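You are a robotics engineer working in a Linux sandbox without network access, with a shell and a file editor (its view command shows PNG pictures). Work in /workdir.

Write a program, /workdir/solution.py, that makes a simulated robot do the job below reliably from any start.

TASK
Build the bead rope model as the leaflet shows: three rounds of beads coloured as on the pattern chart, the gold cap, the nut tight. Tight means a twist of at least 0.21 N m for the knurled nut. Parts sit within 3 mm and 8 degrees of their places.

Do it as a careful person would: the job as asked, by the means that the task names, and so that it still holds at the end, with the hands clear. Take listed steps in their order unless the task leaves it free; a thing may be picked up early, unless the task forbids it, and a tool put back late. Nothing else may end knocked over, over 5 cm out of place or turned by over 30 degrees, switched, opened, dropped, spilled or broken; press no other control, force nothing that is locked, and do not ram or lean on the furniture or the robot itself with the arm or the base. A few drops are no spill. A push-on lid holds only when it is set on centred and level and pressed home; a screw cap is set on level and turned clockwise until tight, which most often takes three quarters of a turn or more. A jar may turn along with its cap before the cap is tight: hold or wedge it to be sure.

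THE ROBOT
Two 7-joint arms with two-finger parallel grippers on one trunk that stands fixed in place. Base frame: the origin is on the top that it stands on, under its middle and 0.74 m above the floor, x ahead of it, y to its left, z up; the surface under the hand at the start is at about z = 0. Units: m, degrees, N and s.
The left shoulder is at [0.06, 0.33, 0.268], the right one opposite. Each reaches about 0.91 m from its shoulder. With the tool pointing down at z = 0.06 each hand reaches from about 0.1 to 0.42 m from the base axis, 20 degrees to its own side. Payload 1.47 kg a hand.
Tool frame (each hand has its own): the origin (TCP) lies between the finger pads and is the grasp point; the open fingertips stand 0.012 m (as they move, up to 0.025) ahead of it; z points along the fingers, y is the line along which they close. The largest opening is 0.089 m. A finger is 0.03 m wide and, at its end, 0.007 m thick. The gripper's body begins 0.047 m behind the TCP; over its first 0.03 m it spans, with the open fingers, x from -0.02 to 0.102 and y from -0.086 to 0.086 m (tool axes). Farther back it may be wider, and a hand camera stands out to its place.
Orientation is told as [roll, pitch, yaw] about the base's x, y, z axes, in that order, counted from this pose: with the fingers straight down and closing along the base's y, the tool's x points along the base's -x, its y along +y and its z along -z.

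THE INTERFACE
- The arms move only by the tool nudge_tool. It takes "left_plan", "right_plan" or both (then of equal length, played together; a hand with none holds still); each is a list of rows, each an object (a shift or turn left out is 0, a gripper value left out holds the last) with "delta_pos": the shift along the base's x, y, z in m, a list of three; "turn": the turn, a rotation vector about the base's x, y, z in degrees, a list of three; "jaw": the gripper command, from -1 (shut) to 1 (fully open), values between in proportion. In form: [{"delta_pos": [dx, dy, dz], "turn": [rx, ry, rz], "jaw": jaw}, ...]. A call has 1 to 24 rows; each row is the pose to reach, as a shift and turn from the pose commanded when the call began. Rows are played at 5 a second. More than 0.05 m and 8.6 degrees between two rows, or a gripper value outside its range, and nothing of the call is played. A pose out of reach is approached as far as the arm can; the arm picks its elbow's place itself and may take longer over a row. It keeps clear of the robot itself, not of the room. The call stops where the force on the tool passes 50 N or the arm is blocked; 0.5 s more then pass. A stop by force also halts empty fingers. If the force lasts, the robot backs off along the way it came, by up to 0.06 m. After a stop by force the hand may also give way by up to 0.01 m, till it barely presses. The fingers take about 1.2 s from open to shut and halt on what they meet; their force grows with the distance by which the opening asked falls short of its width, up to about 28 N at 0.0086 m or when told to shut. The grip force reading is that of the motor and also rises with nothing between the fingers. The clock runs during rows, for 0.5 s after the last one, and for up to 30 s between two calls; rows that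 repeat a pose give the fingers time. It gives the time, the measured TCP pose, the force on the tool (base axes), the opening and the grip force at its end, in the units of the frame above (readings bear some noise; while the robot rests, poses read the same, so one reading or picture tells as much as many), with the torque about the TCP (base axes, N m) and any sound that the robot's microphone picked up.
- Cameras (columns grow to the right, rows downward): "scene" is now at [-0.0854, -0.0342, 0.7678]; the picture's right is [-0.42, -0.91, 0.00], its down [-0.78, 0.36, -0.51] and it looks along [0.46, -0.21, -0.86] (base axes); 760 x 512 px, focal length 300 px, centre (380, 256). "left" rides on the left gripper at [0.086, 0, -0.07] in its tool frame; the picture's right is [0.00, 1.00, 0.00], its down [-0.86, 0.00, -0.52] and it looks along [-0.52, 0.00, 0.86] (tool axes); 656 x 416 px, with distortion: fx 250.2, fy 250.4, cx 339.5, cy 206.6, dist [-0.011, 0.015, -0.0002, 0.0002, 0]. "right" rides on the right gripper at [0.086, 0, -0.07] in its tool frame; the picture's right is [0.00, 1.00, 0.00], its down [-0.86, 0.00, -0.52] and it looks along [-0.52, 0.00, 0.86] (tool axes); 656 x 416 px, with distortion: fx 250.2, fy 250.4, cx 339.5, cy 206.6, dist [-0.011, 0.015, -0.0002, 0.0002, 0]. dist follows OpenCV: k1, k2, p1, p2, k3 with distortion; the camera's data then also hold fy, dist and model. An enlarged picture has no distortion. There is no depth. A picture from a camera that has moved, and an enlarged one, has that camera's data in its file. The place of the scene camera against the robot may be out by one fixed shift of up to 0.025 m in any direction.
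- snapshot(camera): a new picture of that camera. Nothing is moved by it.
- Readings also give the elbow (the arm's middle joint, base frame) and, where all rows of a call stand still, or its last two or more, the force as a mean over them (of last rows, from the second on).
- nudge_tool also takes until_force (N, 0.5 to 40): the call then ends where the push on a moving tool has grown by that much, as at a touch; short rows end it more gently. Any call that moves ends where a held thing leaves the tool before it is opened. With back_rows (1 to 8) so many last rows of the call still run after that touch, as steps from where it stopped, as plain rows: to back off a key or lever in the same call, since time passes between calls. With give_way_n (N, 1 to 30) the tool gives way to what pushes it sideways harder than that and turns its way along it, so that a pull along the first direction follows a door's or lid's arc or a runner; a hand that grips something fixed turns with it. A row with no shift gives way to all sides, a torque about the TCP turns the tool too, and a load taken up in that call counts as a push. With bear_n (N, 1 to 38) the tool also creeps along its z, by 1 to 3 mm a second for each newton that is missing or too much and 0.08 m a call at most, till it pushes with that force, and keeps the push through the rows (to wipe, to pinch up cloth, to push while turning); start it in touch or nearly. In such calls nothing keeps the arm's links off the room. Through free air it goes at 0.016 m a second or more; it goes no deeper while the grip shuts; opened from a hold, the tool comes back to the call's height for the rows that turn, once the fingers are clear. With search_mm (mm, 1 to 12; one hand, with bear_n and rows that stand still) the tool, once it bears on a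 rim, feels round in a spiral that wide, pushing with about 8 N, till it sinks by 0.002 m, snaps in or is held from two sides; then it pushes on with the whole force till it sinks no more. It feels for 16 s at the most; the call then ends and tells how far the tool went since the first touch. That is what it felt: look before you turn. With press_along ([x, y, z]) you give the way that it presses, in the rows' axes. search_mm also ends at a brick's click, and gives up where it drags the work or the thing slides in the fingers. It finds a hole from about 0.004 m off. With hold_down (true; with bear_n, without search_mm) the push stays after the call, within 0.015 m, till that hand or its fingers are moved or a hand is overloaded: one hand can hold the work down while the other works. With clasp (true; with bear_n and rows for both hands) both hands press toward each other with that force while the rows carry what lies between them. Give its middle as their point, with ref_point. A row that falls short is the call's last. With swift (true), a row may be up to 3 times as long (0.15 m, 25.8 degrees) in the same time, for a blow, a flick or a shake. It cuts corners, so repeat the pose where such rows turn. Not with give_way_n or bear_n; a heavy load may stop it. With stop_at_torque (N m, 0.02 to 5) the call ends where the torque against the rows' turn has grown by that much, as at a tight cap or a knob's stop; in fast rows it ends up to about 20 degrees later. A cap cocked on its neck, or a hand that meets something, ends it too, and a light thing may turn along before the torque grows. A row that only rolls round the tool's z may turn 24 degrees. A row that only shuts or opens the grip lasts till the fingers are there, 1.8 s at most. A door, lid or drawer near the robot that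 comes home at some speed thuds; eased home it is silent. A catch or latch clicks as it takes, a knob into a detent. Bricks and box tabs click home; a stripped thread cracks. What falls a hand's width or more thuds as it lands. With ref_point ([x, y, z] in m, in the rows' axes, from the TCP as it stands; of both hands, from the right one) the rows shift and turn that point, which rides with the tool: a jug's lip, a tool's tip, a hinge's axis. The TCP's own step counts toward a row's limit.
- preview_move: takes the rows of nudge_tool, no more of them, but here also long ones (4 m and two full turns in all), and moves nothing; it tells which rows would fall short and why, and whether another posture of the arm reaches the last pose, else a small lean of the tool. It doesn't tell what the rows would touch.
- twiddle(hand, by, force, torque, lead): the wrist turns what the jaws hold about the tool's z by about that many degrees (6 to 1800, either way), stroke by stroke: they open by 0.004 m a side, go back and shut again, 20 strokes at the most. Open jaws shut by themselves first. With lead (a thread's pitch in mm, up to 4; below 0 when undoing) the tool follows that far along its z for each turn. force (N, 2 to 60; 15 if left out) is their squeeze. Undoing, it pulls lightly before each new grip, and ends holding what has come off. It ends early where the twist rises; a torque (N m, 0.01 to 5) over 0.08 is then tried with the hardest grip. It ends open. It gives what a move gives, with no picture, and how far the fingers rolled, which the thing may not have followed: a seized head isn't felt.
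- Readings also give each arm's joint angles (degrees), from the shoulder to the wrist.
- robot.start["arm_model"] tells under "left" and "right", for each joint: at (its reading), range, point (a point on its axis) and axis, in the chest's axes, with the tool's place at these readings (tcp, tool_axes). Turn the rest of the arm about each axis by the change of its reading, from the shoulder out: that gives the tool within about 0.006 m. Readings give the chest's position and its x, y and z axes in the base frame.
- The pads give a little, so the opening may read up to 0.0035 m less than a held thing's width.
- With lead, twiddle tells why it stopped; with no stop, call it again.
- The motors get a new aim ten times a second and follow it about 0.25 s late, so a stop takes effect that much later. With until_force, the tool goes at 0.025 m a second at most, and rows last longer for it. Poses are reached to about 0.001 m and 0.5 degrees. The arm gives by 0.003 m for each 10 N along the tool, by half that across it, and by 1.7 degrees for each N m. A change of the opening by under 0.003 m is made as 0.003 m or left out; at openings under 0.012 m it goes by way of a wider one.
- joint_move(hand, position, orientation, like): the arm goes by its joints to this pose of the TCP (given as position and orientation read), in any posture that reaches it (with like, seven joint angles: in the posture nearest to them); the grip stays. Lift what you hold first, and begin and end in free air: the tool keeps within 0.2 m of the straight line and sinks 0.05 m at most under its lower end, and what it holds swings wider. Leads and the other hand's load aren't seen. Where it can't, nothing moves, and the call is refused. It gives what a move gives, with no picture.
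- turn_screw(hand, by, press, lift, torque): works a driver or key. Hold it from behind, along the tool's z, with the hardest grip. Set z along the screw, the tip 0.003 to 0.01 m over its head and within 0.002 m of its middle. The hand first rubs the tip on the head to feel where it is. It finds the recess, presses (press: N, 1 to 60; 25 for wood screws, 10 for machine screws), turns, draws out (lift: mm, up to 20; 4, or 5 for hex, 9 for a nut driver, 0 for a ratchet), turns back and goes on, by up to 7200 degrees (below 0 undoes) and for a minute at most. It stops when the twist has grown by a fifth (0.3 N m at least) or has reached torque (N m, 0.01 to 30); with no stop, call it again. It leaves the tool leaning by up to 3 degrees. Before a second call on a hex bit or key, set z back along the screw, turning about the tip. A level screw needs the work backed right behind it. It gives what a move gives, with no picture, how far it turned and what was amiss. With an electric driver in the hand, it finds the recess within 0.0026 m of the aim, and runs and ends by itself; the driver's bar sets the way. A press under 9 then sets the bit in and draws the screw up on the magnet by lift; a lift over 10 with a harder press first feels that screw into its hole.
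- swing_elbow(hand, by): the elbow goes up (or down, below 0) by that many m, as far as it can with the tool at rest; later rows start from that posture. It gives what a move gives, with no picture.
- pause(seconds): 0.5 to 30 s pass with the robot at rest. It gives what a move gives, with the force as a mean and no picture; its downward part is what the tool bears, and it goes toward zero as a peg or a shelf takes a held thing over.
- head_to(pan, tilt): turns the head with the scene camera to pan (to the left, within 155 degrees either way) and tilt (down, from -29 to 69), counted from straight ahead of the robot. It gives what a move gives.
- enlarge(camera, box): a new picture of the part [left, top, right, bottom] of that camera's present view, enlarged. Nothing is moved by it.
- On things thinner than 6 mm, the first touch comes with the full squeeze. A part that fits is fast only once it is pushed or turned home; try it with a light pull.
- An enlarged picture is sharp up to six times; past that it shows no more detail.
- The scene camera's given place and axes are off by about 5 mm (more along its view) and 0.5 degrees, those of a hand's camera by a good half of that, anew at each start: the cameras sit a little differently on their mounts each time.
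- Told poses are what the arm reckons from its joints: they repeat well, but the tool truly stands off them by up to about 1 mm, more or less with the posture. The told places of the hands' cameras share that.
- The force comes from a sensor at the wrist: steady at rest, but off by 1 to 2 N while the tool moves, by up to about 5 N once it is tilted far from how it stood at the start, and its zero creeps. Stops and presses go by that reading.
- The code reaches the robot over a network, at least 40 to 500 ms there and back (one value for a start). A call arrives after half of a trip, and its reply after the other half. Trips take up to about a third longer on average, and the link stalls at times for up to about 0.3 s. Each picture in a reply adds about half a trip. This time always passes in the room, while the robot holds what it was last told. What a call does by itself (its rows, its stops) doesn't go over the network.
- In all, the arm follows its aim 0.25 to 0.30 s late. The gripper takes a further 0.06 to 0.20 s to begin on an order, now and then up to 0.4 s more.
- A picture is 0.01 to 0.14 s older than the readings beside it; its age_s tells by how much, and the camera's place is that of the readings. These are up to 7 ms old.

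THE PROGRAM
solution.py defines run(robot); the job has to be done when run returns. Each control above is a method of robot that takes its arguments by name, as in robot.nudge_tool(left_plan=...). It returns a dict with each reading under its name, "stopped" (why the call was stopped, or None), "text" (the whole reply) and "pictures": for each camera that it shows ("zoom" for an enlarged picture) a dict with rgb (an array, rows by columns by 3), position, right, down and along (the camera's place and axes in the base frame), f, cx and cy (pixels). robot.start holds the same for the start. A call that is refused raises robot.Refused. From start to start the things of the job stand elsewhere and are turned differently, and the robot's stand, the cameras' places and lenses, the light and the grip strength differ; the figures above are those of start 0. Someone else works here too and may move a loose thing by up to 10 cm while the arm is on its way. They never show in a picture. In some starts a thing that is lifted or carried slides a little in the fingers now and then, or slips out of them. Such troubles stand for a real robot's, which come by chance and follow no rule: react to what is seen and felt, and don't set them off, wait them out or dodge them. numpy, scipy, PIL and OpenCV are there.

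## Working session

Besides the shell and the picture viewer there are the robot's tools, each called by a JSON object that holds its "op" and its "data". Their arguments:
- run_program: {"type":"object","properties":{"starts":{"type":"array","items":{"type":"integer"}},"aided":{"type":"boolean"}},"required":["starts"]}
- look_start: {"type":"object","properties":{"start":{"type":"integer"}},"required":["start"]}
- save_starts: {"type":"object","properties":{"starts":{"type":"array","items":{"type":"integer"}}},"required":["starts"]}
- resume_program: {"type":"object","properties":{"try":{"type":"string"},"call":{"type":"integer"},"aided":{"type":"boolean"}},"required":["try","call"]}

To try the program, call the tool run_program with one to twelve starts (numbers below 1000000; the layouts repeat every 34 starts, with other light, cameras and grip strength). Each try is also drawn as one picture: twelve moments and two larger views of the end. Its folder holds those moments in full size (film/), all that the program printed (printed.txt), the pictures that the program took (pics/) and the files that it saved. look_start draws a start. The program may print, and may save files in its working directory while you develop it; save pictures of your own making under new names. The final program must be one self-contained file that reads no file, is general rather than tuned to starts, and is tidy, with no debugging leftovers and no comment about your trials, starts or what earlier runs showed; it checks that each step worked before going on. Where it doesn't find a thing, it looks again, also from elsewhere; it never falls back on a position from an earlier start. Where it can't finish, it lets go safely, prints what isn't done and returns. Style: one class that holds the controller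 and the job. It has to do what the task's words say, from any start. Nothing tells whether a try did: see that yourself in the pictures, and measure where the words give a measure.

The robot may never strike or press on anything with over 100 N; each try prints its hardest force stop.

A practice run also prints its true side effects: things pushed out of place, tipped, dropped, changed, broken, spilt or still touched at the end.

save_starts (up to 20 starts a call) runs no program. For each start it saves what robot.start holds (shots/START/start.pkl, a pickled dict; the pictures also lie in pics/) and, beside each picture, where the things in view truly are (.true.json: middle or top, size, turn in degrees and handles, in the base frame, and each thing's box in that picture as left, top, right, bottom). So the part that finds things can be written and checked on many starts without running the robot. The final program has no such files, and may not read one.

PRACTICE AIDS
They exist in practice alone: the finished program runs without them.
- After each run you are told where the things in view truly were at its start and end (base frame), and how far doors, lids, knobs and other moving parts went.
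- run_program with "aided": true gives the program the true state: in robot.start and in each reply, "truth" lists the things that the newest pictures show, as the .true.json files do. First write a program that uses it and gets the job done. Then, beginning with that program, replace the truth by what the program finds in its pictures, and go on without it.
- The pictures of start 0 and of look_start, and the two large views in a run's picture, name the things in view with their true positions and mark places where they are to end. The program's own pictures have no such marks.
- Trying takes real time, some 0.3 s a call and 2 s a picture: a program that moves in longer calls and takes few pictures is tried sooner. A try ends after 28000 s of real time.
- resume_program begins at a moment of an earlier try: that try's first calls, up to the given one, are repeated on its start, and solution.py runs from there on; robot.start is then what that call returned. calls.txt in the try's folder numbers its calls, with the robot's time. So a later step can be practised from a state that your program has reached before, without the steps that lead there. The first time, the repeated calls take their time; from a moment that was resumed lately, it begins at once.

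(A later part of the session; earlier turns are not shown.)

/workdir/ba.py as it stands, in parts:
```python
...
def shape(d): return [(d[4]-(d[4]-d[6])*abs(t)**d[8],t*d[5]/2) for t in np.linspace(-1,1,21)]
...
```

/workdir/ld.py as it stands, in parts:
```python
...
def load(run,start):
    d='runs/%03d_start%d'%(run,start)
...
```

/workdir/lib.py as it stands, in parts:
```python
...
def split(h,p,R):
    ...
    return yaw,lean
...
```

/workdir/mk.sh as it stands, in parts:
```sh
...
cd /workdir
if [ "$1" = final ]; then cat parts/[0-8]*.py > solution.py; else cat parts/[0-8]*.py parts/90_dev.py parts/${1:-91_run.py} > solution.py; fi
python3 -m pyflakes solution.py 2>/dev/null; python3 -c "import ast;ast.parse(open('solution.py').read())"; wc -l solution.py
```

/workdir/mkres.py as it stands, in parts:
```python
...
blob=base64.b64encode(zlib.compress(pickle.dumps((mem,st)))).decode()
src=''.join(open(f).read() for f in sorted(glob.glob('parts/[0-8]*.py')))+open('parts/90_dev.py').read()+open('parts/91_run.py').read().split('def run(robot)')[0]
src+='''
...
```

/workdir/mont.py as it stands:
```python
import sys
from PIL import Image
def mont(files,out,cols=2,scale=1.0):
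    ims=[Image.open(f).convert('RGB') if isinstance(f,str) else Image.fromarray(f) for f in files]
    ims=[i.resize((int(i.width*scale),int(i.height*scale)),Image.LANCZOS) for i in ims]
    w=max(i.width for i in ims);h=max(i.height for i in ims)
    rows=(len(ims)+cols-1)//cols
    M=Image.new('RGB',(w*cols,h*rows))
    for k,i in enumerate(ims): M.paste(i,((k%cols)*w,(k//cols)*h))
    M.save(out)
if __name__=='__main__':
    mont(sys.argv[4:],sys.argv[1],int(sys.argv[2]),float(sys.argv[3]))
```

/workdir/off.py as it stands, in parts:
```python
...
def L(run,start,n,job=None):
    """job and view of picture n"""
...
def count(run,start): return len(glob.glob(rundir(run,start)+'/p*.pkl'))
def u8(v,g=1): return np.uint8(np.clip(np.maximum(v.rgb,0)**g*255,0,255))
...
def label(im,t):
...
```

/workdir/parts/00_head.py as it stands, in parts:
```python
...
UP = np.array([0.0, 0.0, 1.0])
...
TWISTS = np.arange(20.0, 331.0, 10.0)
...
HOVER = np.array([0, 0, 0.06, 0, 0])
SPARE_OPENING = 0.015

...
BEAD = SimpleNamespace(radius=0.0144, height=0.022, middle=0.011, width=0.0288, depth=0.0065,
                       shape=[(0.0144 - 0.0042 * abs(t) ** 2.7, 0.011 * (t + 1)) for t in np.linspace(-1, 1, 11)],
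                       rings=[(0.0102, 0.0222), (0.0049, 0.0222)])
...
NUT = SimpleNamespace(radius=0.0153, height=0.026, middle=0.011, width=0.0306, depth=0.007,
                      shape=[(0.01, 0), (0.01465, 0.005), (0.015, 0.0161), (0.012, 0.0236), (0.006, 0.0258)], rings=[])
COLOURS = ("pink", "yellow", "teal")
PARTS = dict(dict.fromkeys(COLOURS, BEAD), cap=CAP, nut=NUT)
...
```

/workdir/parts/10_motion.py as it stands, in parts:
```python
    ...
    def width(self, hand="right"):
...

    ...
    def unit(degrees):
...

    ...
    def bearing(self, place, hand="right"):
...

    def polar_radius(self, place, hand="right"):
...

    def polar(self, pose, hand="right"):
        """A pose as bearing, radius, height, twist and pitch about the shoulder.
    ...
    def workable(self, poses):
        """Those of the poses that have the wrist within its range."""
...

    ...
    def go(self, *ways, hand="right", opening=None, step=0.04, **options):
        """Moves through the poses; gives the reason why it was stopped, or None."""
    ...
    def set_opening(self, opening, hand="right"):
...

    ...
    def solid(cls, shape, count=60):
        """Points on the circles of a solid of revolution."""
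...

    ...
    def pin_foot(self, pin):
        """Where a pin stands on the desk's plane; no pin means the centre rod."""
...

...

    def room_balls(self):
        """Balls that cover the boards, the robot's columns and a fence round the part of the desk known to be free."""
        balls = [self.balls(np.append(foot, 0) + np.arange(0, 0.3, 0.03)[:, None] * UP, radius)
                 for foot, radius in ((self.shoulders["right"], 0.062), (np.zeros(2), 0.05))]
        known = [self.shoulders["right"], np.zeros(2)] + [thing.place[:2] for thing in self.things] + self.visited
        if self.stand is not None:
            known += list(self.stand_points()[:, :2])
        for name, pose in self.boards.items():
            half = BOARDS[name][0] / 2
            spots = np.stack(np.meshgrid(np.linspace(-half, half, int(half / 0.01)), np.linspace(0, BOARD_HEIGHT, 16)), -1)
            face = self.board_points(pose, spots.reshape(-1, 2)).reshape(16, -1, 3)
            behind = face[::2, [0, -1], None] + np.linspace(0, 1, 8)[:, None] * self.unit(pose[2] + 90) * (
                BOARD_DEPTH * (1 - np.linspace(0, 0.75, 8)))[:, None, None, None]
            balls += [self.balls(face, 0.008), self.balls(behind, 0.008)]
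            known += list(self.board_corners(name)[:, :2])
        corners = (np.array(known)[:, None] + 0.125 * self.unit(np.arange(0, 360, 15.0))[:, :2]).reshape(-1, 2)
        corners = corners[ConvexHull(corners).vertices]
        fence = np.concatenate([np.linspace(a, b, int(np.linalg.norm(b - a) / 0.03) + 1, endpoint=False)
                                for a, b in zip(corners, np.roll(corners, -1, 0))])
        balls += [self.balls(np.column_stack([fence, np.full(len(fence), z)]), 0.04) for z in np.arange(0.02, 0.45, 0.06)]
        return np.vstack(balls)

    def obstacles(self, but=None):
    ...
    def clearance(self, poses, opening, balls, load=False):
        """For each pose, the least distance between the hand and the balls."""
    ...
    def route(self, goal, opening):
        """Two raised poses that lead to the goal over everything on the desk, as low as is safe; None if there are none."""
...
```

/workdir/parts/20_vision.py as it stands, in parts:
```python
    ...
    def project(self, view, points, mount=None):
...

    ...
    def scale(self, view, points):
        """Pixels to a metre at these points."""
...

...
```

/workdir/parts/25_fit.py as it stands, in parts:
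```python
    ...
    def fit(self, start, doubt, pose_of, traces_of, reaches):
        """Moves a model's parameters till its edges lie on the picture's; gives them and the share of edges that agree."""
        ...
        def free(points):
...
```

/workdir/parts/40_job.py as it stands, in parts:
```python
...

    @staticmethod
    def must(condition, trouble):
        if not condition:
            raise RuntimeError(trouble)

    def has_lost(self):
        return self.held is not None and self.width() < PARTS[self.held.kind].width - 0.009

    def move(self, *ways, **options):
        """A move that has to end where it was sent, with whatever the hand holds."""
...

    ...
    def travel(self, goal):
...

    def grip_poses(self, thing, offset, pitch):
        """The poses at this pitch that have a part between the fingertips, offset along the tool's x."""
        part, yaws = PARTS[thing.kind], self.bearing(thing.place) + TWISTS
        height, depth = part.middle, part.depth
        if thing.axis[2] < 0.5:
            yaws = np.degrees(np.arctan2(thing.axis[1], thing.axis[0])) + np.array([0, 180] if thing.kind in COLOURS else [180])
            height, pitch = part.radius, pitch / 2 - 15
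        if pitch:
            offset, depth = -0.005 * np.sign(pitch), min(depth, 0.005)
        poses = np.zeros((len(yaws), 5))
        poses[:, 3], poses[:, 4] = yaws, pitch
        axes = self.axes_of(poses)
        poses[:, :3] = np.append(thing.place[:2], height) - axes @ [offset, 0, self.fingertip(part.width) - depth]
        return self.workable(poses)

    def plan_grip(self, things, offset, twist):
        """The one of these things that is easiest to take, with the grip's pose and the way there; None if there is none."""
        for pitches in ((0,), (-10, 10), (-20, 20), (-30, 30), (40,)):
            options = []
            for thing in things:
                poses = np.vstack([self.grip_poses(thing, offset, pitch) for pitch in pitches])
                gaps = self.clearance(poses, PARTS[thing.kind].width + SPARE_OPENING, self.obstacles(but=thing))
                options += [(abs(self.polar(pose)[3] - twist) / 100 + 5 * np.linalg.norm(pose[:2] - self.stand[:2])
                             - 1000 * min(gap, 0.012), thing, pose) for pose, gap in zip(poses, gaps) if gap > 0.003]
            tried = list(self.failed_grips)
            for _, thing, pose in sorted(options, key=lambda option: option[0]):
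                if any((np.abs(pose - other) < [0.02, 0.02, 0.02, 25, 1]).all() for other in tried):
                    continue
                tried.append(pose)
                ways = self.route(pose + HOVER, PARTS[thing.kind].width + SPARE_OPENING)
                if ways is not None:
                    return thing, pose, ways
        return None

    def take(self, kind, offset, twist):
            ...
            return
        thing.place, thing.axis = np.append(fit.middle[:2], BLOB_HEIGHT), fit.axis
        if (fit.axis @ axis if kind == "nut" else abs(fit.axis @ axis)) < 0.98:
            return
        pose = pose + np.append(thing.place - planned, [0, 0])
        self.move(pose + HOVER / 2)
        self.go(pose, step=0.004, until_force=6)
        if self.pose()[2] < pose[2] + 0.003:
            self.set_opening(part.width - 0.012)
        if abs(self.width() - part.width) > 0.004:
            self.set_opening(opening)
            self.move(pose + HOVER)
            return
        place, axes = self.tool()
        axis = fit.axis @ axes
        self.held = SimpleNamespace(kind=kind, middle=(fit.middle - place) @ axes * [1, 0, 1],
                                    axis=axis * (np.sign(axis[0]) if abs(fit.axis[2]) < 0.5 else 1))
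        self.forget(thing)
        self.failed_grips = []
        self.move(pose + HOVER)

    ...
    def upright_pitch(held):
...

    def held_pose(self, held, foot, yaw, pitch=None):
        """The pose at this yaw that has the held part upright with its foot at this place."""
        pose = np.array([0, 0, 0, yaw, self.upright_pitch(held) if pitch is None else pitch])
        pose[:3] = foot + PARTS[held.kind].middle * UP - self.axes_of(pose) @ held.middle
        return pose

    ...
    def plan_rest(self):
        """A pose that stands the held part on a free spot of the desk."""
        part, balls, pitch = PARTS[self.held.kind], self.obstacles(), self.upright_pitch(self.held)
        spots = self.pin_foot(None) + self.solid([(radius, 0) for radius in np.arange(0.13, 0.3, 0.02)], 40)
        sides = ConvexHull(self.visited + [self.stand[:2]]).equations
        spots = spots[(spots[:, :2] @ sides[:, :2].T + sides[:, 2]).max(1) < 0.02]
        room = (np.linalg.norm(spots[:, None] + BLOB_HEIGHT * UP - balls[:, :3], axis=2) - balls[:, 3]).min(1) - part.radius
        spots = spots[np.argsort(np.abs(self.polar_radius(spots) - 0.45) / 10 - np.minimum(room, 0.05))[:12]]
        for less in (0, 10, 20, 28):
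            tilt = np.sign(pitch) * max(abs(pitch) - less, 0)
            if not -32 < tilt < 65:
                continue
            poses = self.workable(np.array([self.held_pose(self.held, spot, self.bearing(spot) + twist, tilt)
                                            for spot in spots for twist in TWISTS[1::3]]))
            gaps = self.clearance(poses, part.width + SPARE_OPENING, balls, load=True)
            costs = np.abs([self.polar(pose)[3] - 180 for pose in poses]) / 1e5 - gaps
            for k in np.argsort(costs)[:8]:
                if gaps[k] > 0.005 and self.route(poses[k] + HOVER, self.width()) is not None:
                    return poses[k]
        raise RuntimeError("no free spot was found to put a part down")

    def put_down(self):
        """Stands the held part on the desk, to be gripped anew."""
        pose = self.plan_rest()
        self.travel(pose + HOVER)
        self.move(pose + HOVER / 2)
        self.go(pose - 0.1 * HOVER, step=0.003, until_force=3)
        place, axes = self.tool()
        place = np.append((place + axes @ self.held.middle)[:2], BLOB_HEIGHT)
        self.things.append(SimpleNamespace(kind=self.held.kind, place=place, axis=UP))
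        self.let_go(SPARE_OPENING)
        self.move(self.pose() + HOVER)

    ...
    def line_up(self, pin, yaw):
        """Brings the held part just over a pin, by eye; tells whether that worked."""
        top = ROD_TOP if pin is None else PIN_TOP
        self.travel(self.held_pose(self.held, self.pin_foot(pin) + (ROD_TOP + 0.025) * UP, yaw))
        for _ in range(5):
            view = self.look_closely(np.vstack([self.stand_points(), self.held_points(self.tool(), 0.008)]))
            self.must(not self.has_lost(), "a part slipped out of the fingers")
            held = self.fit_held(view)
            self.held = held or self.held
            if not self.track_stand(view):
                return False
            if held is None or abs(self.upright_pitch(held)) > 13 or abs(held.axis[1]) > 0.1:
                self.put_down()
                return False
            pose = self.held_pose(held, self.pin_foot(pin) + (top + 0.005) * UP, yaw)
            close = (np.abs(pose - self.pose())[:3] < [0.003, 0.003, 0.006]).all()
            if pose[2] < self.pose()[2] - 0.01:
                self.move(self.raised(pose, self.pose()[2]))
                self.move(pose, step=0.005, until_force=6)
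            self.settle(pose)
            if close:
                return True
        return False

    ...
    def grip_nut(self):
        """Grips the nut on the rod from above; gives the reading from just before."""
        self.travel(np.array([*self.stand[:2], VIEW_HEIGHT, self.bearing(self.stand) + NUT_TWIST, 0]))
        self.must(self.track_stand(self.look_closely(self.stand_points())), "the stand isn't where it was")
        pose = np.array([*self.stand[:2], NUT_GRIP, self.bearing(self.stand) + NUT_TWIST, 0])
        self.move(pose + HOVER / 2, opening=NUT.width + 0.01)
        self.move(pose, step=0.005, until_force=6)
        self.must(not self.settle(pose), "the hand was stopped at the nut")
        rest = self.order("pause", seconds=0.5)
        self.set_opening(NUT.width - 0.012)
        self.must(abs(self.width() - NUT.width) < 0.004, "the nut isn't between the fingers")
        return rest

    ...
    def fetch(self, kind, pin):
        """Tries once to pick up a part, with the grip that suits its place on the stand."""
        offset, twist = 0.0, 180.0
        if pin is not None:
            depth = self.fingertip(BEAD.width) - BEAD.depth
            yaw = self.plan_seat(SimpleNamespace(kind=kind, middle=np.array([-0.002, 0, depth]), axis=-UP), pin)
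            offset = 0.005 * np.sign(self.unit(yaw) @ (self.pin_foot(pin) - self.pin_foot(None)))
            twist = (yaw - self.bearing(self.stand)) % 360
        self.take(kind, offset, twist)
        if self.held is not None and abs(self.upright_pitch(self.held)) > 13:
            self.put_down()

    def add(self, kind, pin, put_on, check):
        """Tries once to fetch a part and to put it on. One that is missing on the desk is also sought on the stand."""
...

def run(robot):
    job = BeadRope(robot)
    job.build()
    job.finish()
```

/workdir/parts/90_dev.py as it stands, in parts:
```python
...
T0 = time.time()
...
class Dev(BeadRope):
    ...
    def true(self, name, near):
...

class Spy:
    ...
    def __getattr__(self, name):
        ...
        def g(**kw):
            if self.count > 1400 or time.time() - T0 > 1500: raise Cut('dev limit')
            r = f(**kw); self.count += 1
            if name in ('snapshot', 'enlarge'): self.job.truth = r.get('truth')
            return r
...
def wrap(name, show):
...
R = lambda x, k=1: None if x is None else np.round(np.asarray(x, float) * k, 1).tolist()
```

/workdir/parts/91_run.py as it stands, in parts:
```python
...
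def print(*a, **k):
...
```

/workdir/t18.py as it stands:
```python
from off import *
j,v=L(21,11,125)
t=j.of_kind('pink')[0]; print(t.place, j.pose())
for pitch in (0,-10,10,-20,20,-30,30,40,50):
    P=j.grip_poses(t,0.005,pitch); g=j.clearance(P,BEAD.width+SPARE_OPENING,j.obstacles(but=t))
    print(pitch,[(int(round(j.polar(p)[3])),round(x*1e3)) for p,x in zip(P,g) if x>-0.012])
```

```bash
cd /workdir; cp -r parts parts_021; python3 - <<'E'
p='parts/10_motion.py'; s=open(p).read()
old=s[s.index('    def room_balls(self):'):s.index('        known = [self.shoulders["right"], np.zeros(2)]')]
new='''    def robot_balls(self):
        """Balls that cover the right arm's column and the mast: its round foot, the plate over that and its pole."""
        heights = np.arange(0, 0.3, 0.02)[:, None] * UP
        foot = self.solid([(0.047, z) for z in (0.003, 0.018, 0.033)] + [(0.037, z) for z in (0.048, 0.063)], 36)
        plate = list(product(np.linspace(-0.085, 0.065, 16), (-0.018, 0.018), (0.085, 0.097)))
        return np.vstack([self.balls(np.append(self.shoulders["right"], 0) + heights, 0.062),
                          self.balls(foot, 0.003), self.balls(plate, 0.01), self.balls(heights + 0.1 * UP, 0.022)])

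    def room_balls(self):
        """Balls that cover the robot, the boards and a fence round the part of the desk known to be free."""
        balls = [self.robot_balls()]
'''
open(p,'w').write(s.replace(old,new))
E
python3 t18.py
cat > t22.py <<'E'
from off import *
ims=[]
for k in [(21,15,106),(20,5,124),(21,14,124),(21,15,124)]:
    j,v=L(*k)
    im=cv2.resize(u8(v,0.5),None,fx=3,fy=3)
    B=j.robot_balls(); B=B[np.hypot(B[:,0],B[:,1])<0.12]
    for b in B:
        q=j.project(v,b[:3])*3+1
        if abs(q).max()<4000 and b[2]<0.2: cv2.circle(im,tuple(map(int,q)),int(b[3]*j.scale(v,b[:3])*3),(255,0,0) if b[3]>0.005 else (0,255,0),1)
    c=j.project(v,np.array([0,0,0.09]))*3
    x,y=np.clip(c-[330,280],0,np.array(im.shape[1::-1])-[660,560]).astype(int)
    ims.append(label(im[y:y+560,x:x+660].copy(),k))
mont(ims,'v/a.png',2,0.85)
E
rm -f v/a.png; python3 t22.py
python3 - <<'E'
import glob,json,numpy as np
for s in range(20):
    T={}
    for f in glob.glob('/workdir/shots/%d/pics/*.true.json'%s):
        d=json.load(open(f)); d=d if isinstance(d,list) else d.get('things',d)
        for t in d: T[t['name']]=t
    P=np.array([t['centre'][:2] for n,t in T.items() if 'bead' in n and 'stand' not in n or 'nut' in n or 'cap' in n])
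    if len(P): print(s,len(P),np.sort(np.linalg.norm(P,axis=1))[:2].round(3),np.sort(np.linalg.norm(P-[0.06,-0.33],axis=1))[[0,1,-1]].round(3))
E
```

```text
[ 0.0345 -0.0711  0.012 ] [  0.4448  -0.243    0.2005 -15.2     -0.4   ]
0 [(20, -1), (29, -10), (39, -10), (49, -10), (59, -11), (79, -10), (89, -12), (99, -10), (109, -10), (119, -10), (129, -10), (139, -10), (149, -10), (160, -10), (170, -10), (231, -10), (241, -10), (251, -10), (261, -10), (271, -10), (281, -10), (291, -10), (301, -10), (311, -11), (321, -10)]
-10 [(20, 9), (30, 3), (40, -7), (50, -10), (60, -10), (70, -10), (80, -10), (90, -10), (100, -10), (110, -10), (120, -10), (130, -12), (310, -9), (320, -4), (330, -3)]
10 [(90, -12), (100, -10), (110, -10), (120, -10), (130, -10), (140, -10), (150, -10), (160, -10), (170, -10), (230, -10), (240, -10), (250, -10), (260, -10), (270, -10), (280, -10), (290, -10), (300, -10), (310, -12)]
-20 [(50, -5), (60, -10), (70, -10), (80, -10), (90, -10), (100, -10), (110, -10), (120, -10), (130, -12)]
20 [(230, -5), (240, -10), (250, -10), (260, -10), (270, -10), (280, -10), (290, -10), (300, -10), (310, -12)]
-30 [(61, -3), (71, -10), (81, -10), (91, -10), (101, -10), (111, -10), (121, -10), (131, -12)]
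30 [(241, -3), (251, -10), (261, -10), (271, -10), (281, -10), (291, -10), (301, -10), (311, -12)]
40 [(242, 0), (252, 0), (262, -8), (272, -10), (282, -10), (292, -10), (302, -10), (311, -10)]
50 [(242, 3), (253, 0), (263, -2), (273, -3), (283, -6), (292, -10), (302, -10), (312, -10), (322, -10)]
0 3 [0.379 0.756] [0.241 0.593 0.641]
1 3 [0.383 0.564] [0.476 0.487 0.506]
2 3 [0.625 0.692] [0.505 0.51  0.575]
3 3 [0.207 0.586] [0.351 0.383 0.51 ]
4 3 [0.39  0.638] [0.367 0.478 0.544]
5 3 [0.353 0.424] [0.245 0.36  0.548]
6 3 [0.648 0.687] [0.473 0.549 0.646]
7 3 [0.502 0.633] [0.297 0.47  0.52 ]
8 3 [0.32  0.414] [0.265 0.48  0.627]
9 3 [0.204 0.669] [0.267 0.473 0.479]
10 3 [0.237 0.417] [0.229 0.407 0.417]
11 3 [0.22  0.469] [0.302 0.384 0.468]
12 3 [0.471 0.717] [0.285 0.486 0.626]
13 3 [0.158 0.284] [0.239 0.5   0.529]
14 3 [0.418 0.605] [0.199 0.411 0.503]
15 3 [0.44  0.507] [0.289 0.306 0.388]
16 3 [0.379 0.465] [0.217 0.417 0.598]
17 3 [0.249 0.348] [0.238 0.305 0.592]
18 3 [0.148 0.218] [0.214 0.25  0.492]
19 3 [0.367 0.39 ] [0.215 0.319 0.522]
```

View /workdir/v/a.png

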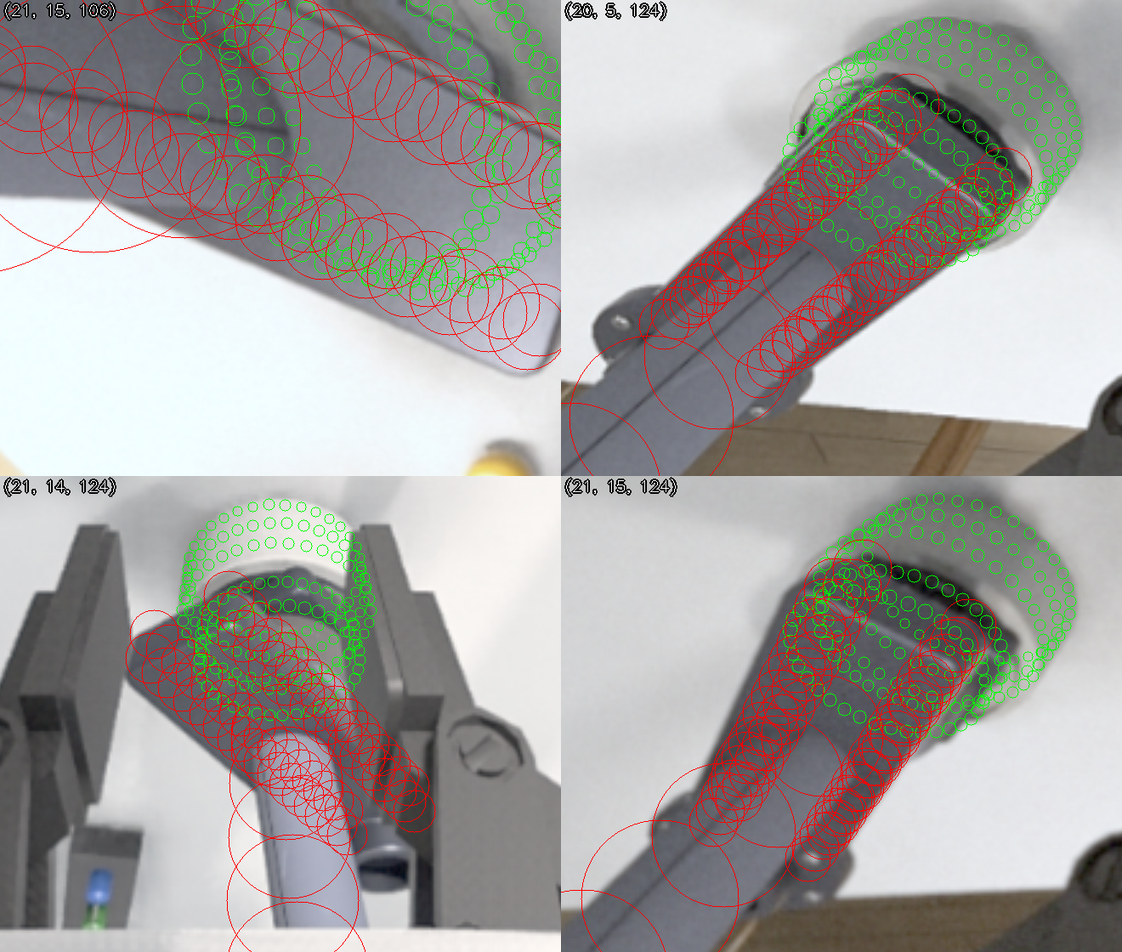

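```bash
cd /workdir; cat > t23.py <<'E'
from off import *
import matplotlib
E
python3 -c "import matplotlib" 2>&1; cat > t23.py <<'E'
from off import *
S=900
im=np.full((1000,1100,3),255,np.uint8)
px=lambda p:(int((0.3-p[1])*S+50),int((0.85-p[0])*S+50))
j,v=L(21,11,125); B=j.robot_balls()
for x in np.arange(-0.1,0.3,0.0125):
  for y in np.arange(-0.55,0.2,0.0125):
    t=SimpleNamespace(kind='pink',place=np.array([x,y,0.012]),axis=UP)
    if np.hypot(x,y)<0.065 or np.hypot(x-0.06,y+0.33)<0.076: continue
    if np.hypot(x,y)>0.16 and np.hypot(x-0.06,y+0.33)>0.22: continue
    best=-1;bp=None
    for pitches in ((0,), (-10, 10), (-20, 20), (-30, 30), (40,),(50,)):
        P=np.vstack([j.grip_poses(t,0.005,p) for p in pitches])
        if len(P):
            g=j.clearance(P,BEAD.width+SPARE_OPENING,B).max()
            if g>0.003: bp=pitches[-1]; break
    c={None:(255,0,0),0:(200,255,200),10:(200,200,255),20:(255,255,120),30:(255,200,100),40:(255,150,200),50:(200,100,255)}[bp]
    cv2.circle(im,px((x,y)),5,c,-1)
seen=set()
for d in sorted(glob.glob('runs/0[12]*_start*'))[::-1]:
    run,start=int(d[5:8]),int(d.split('start')[1])
    if run<18 or start in seen or count(run,start)<30: continue
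    seen.add(start)
    for n in range(10,40):
        mem=pickle.load(open(d+'/p%03d.pkl'%n,'rb'))[3]
        if len(mem['things'])>=19: break
    P=np.array([t.place for t in mem['things']])
    for p in P: cv2.circle(im,px(p),4,(0,0,0),1)
    print(start,len(P),np.sort(np.linalg.norm(P[:,:2],axis=1))[:2].round(3),np.sort(np.linalg.norm(P[:,:2]-[0.06,-0.33],axis=1))[[0,1,-1]].round(3))
cv2.circle(im,px((0,0)),int(0.05*S),(0,0,0),2);cv2.circle(im,px((0.06,-0.33)),int(0.062*S),(0,0,0),2)
cv2.imwrite('v/a.png',im[...,::-1])
E
rm -f v/a.png; time python3 t23.py
```

```text
Traceback (most recent call last):
  File "<string>", line 1, in <module>
    import matplotlib
ModuleNotFoundError: No module named 'matplotlib'
7 20 [0.228 0.26 ] [0.166 0.25  0.708]
18 20 [0.12 0.15] [0.11  0.142 0.605]
16 20 [0.114 0.279] [0.217 0.22  0.731]
15 20 [0.133 0.142] [0.2   0.21  0.584]
14 20 [0.126 0.151] [0.147 0.198 0.689]
12 20 [0.187 0.213] [0.166 0.224 0.67 ]
11 20 [0.081 0.161] [0.146 0.151 0.617]
10 20 [0.203 0.23 ] [0.111 0.122 0.737]
9 20 [0.165 0.204] [0.192 0.226 0.686]
6 20 [0.121 0.154] [0.219 0.221 0.68 ]
5 20 [0.169 0.208] [0.245 0.261 0.647]
2 20 [0.152 0.21 ] [0.189 0.224 0.576]
1 19 [0.14  0.243] [0.143 0.203 0.63 ]
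8 20 [0.166 0.215] [0.188 0.265 0.764]
4 20 [0.093 0.197] [0.139 0.155 0.596]
13 20 [0.109 0.156] [0.161 0.183 0.563]
0 20 [0.145 0.27 ] [0.12  0.18  0.768]
3 20 [0.109 0.176] [0.134 0.151 0.611]
19 20 [0.127 0.198] [0.099 0.182 0.569]
real	0m6.147s
user	0m6.059s
sys	0m0.127s
```

View /workdir/v/a.png

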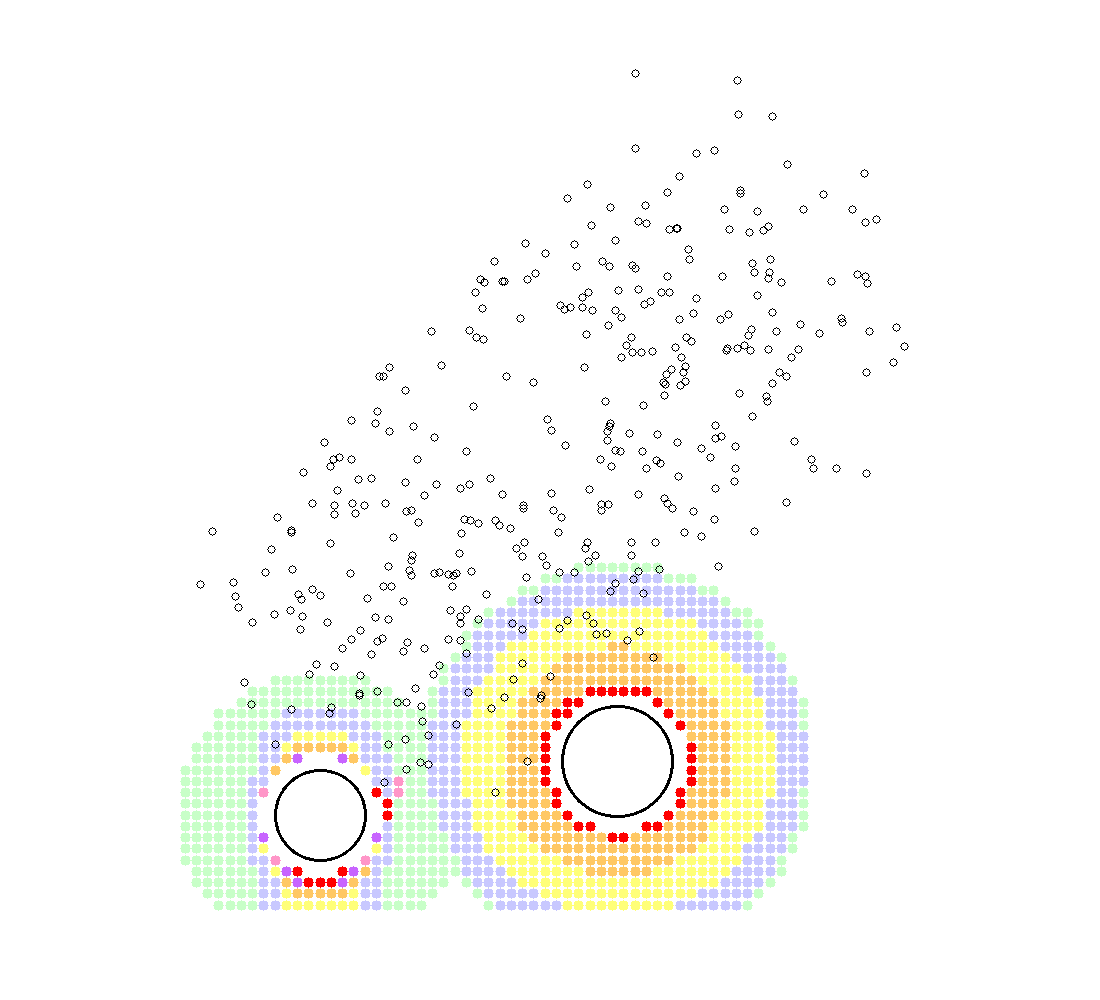

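```bash
cd /workdir; python3 slips.py 18; grep -n "Trying\|NONE\|fit_resting" runs/021_start7/log.txt | tail -30
```

```text
021_start10 pink t 80 dt 2.2 z 0.19 from grip 0.003 to stand 0.151 : thud
021_start12 teal t 98 dt 2.3 z 0.19 from grip 0.038 to stand 0.137 : thud
021_start12 yellow t 486 dt 2.7 z 0.19 from grip 0.150 to stand 0.145 : thud
021_start7/ teal t 731 dt 3.0 z 0.19 from grip 0.135 to stand 0.113 : thud
021_start7/ teal t 756 dt 1.4 z 0.19 from grip 0.001 to stand 0.180 
201: 722.0 c627 p132 fit_resting (0.65, [-0.2, -0.1], [0.0, -0.0, 1.0])
204:Trying again: a part slipped out of the fingers
207: 739.0 c644 p136 fit_resting (0.76, [1.1, 0.1], [-0.9, -0.4, 0.0])
210: 746.8 c652 p139 fit_resting (0.84, [0.7, 0.8], [0.9, 0.4, 0.0])
213:Trying again: a part slipped out of the fingers
216: 764.5 c668 p143 fit_resting (0.62, [1.4, 0.0], [-0.5, 0.9, 0.0])
218: 764.5 c668 p143 plan_grip NONE
219:Trying again: no teal part was found within reach
221: 768.4 c670 p144 plan_grip NONE
222:Trying again: no teal part was found within reach
224: 769.5 c672 p145 plan_grip NONE
225:Trying again: no teal part was found within reach
227: 770.6 c674 p146 plan_grip NONE
228:Trying again: no teal part was found within reach
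230: 771.7 c676 p147 plan_grip NONE
231:Trying again: no teal part was found within reach
233: 772.9 c678 p148 plan_grip NONE
234:Trying again: no teal part was found within reach
236: 774.0 c680 p149 plan_grip NONE
237:Trying again: no teal part was found within reach
239: 775.1 c682 p150 plan_grip NONE
240:Trying again: no teal part was found within reach
242: 776.2 c684 p151 plan_grip NONE
243:Trying again: no teal part was found within reach
245: 777.3 c686 p152 plan_grip NONE
246:Trying again: no teal part was found within reach
248: 778.4 c688 p153 plan_grip NONE
249:Trying again: no teal part was found within reach
251: 779.5 c690 p154 plan_grip NONE
252:Trying again: no teal part was found within reach
```

```bash
cd /workdir; python3 - <<'E'
p='parts/40_job.py'; s=open(p).read()
def rep(a,b):
    global s
    assert s.count(a)==1,(a,s.count(a)); s=s.replace(a,b)
rep('self.width() < PARTS[self.held.kind].width - 0.009','self.width() < GRIP_OPENING + 0.004')
rep(s[s.index('        """The poses at this pitch that have'):s.index('        poses = np.zeros((len(yaws), 5))')],
'''        """The poses at this pitch that have a part between the fingertips, offset along the tool's x.

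        For a part on its side, those of pitch 0 give way to the grips in which it can be stood up.
        """
        part, yaws = PARTS[thing.kind], self.bearing(thing.place) + TWISTS
        height, depth = part.radius if self.lies(thing) else part.middle, part.depth
        if pitch:
            offset, depth = -0.005 * np.sign(pitch), 0.005
        elif self.lies(thing):
            yaws = np.degrees(np.arctan2(thing.axis[1], thing.axis[0])) + np.array([0, 180] if thing.kind in COLOURS else [180])
            offset, depth, pitch = -0.007, 0.005, -15
''')
rep('''    def grip_poses(self''','''    @staticmethod
    def lies(thing):
        return abs(thing.axis[2]) < 0.5

    def grip_poses(self''')
rep('(-30, 30), (40,)):','(-30, 30), (40, 50)):')
rep('''            self.set_opening(part.width - 0.012)
        if abs(self.width() - part.width) > 0.004:
''','''            self.set_opening(GRIP_OPENING)
        if not (part.height if self.lies(thing) else part.width) - 0.004 < self.width() < part.width + 0.004:
''')
rep('axis=axis * (np.sign(axis[0]) if abs(fit.axis[2]) < 0.5 else 1))','axis=-axis if self.lies(thing) and kind in COLOURS and axis[0] < 0 else axis)')
rep('"""A pose that stands the held part on a free spot of the desk."""','"""A pose that stands the held part on a free spot of the desk, or lays it there if the grip allows no more."""')
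rep('''        for less in (0, 10, 20, 28):
            tilt = np.sign(pitch) * max(abs(pitch) - less, 0)
            if not -32 < tilt < 65:
                continue
''','''        tilts = np.sign(pitch) * np.maximum(abs(pitch) - np.array([0, 7, 14, 21, 28]), 0)
        for tilt in [*tilts[(-32 < tilts) & (tilts < 65) & (abs(self.held.axis[1]) < 0.3)], 0]:
''')
rep('"""Stands the held part on the desk, to be gripped anew."""','"""Puts the held part on the desk, to be gripped anew."""')
rep('''        if self.held is not None and abs(self.upright_pitch(self.held)) > 13:
            self.put_down()''','''        if self.held is not None and self.is_askew(self.held):
            self.put_down()''')
rep('if held is None or abs(self.upright_pitch(held)) > 13 or abs(held.axis[1]) > 0.1:','if held is None or self.is_askew(held):')
rep('''    def held_pose(self, held''','''    def is_askew(self, held):
        """Tells whether a part sits too askew in the hand to be put on the stand."""
        return abs(self.upright_pitch(held)) > 13 or abs(held.axis[1]) > 0.1

    def held_pose(self, held''')
rep('self.set_opening(NUT.width - 0.012)','self.set_opening(GRIP_OPENING)')
open(p,'w').write(s)
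p='parts/00_head.py'; s=open(p).read()
rep('SPARE_OPENING = 0.015','GRIP_OPENING, SPARE_OPENING = 0.01, 0.015')
open(p,'w').write(s)
s=open('parts/90_dev.py').read()
rep('self.count > 1400 or time.time() - T0 > 1500','self.count > 2200 or time.time() - T0 > 2400')
open('parts/90_dev.py','w').write(s)
s=open('parts/91_run.py').read()
s=s.replace('def run(robot):\n    spy = Spy(robot); job = spy.job = Dev(spy)','''wrap('plan_rest', lambda s, r: (R(r[:3], 1e3), R(s.polar(r)[3:]), R(s.upright_pitch(s.held)), R(s.held.axis, 10)))
class Drop(Dev):
    dropped = None
    def memory(self):
        m = super().memory(); m.pop('rng', None); return m
    def fetch(self, kind, pin):
        super().fetch(kind, pin)
        if self.dropped is None: self.dropped = set(); self.rng = np.random.default_rng(int(self.stand[0] * 1e6))
        key = kind if pin is None else sum(self.filled)
        if self.held is None or key in self.dropped or key not in (1, 3, 6, 9, 13, 16, 'nut'): return
        self.dropped.add(key)
        balls = self.obstacles()
        for _ in range(100):
            spot = self.pin_foot(None) + self.rng.uniform(0.085, 0.12) * self.unit(self.rng.uniform(0, 360))
            if min([1] + [np.linalg.norm(t.place[:2] - spot[:2]) for t in self.things]) < 0.05 or self.polar_radius(spot) > 0.58: continue
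            pose = np.array([spot[0], spot[1], 0.19, self.bearing(spot) + self.rng.uniform(90, 270), self.rng.uniform(10, 45)])
            if len(self.workable(pose[None])) and self.clearance([pose], 0.05, balls)[0] > 0.02 and self.route(pose, 0.05) is not None: break
        else: return
        self.travel(pose)
        self.set_opening(0.05); self.move(pose * [1, 1, 1, 1, 0]) if 0 else None; self.set_opening(GRIP_OPENING)
        self.go(pose * [1, 1, 1, 1, 0])
        raise RuntimeError('TEST DROP %s %s' % (kind, key))
def run(robot):
    spy = Spy(robot); job = spy.job = Drop(spy)''')
open('parts/93_drop.py','w').write(s)
E
./mk.sh 93_drop.py
```

```text
1617 solution.py
```

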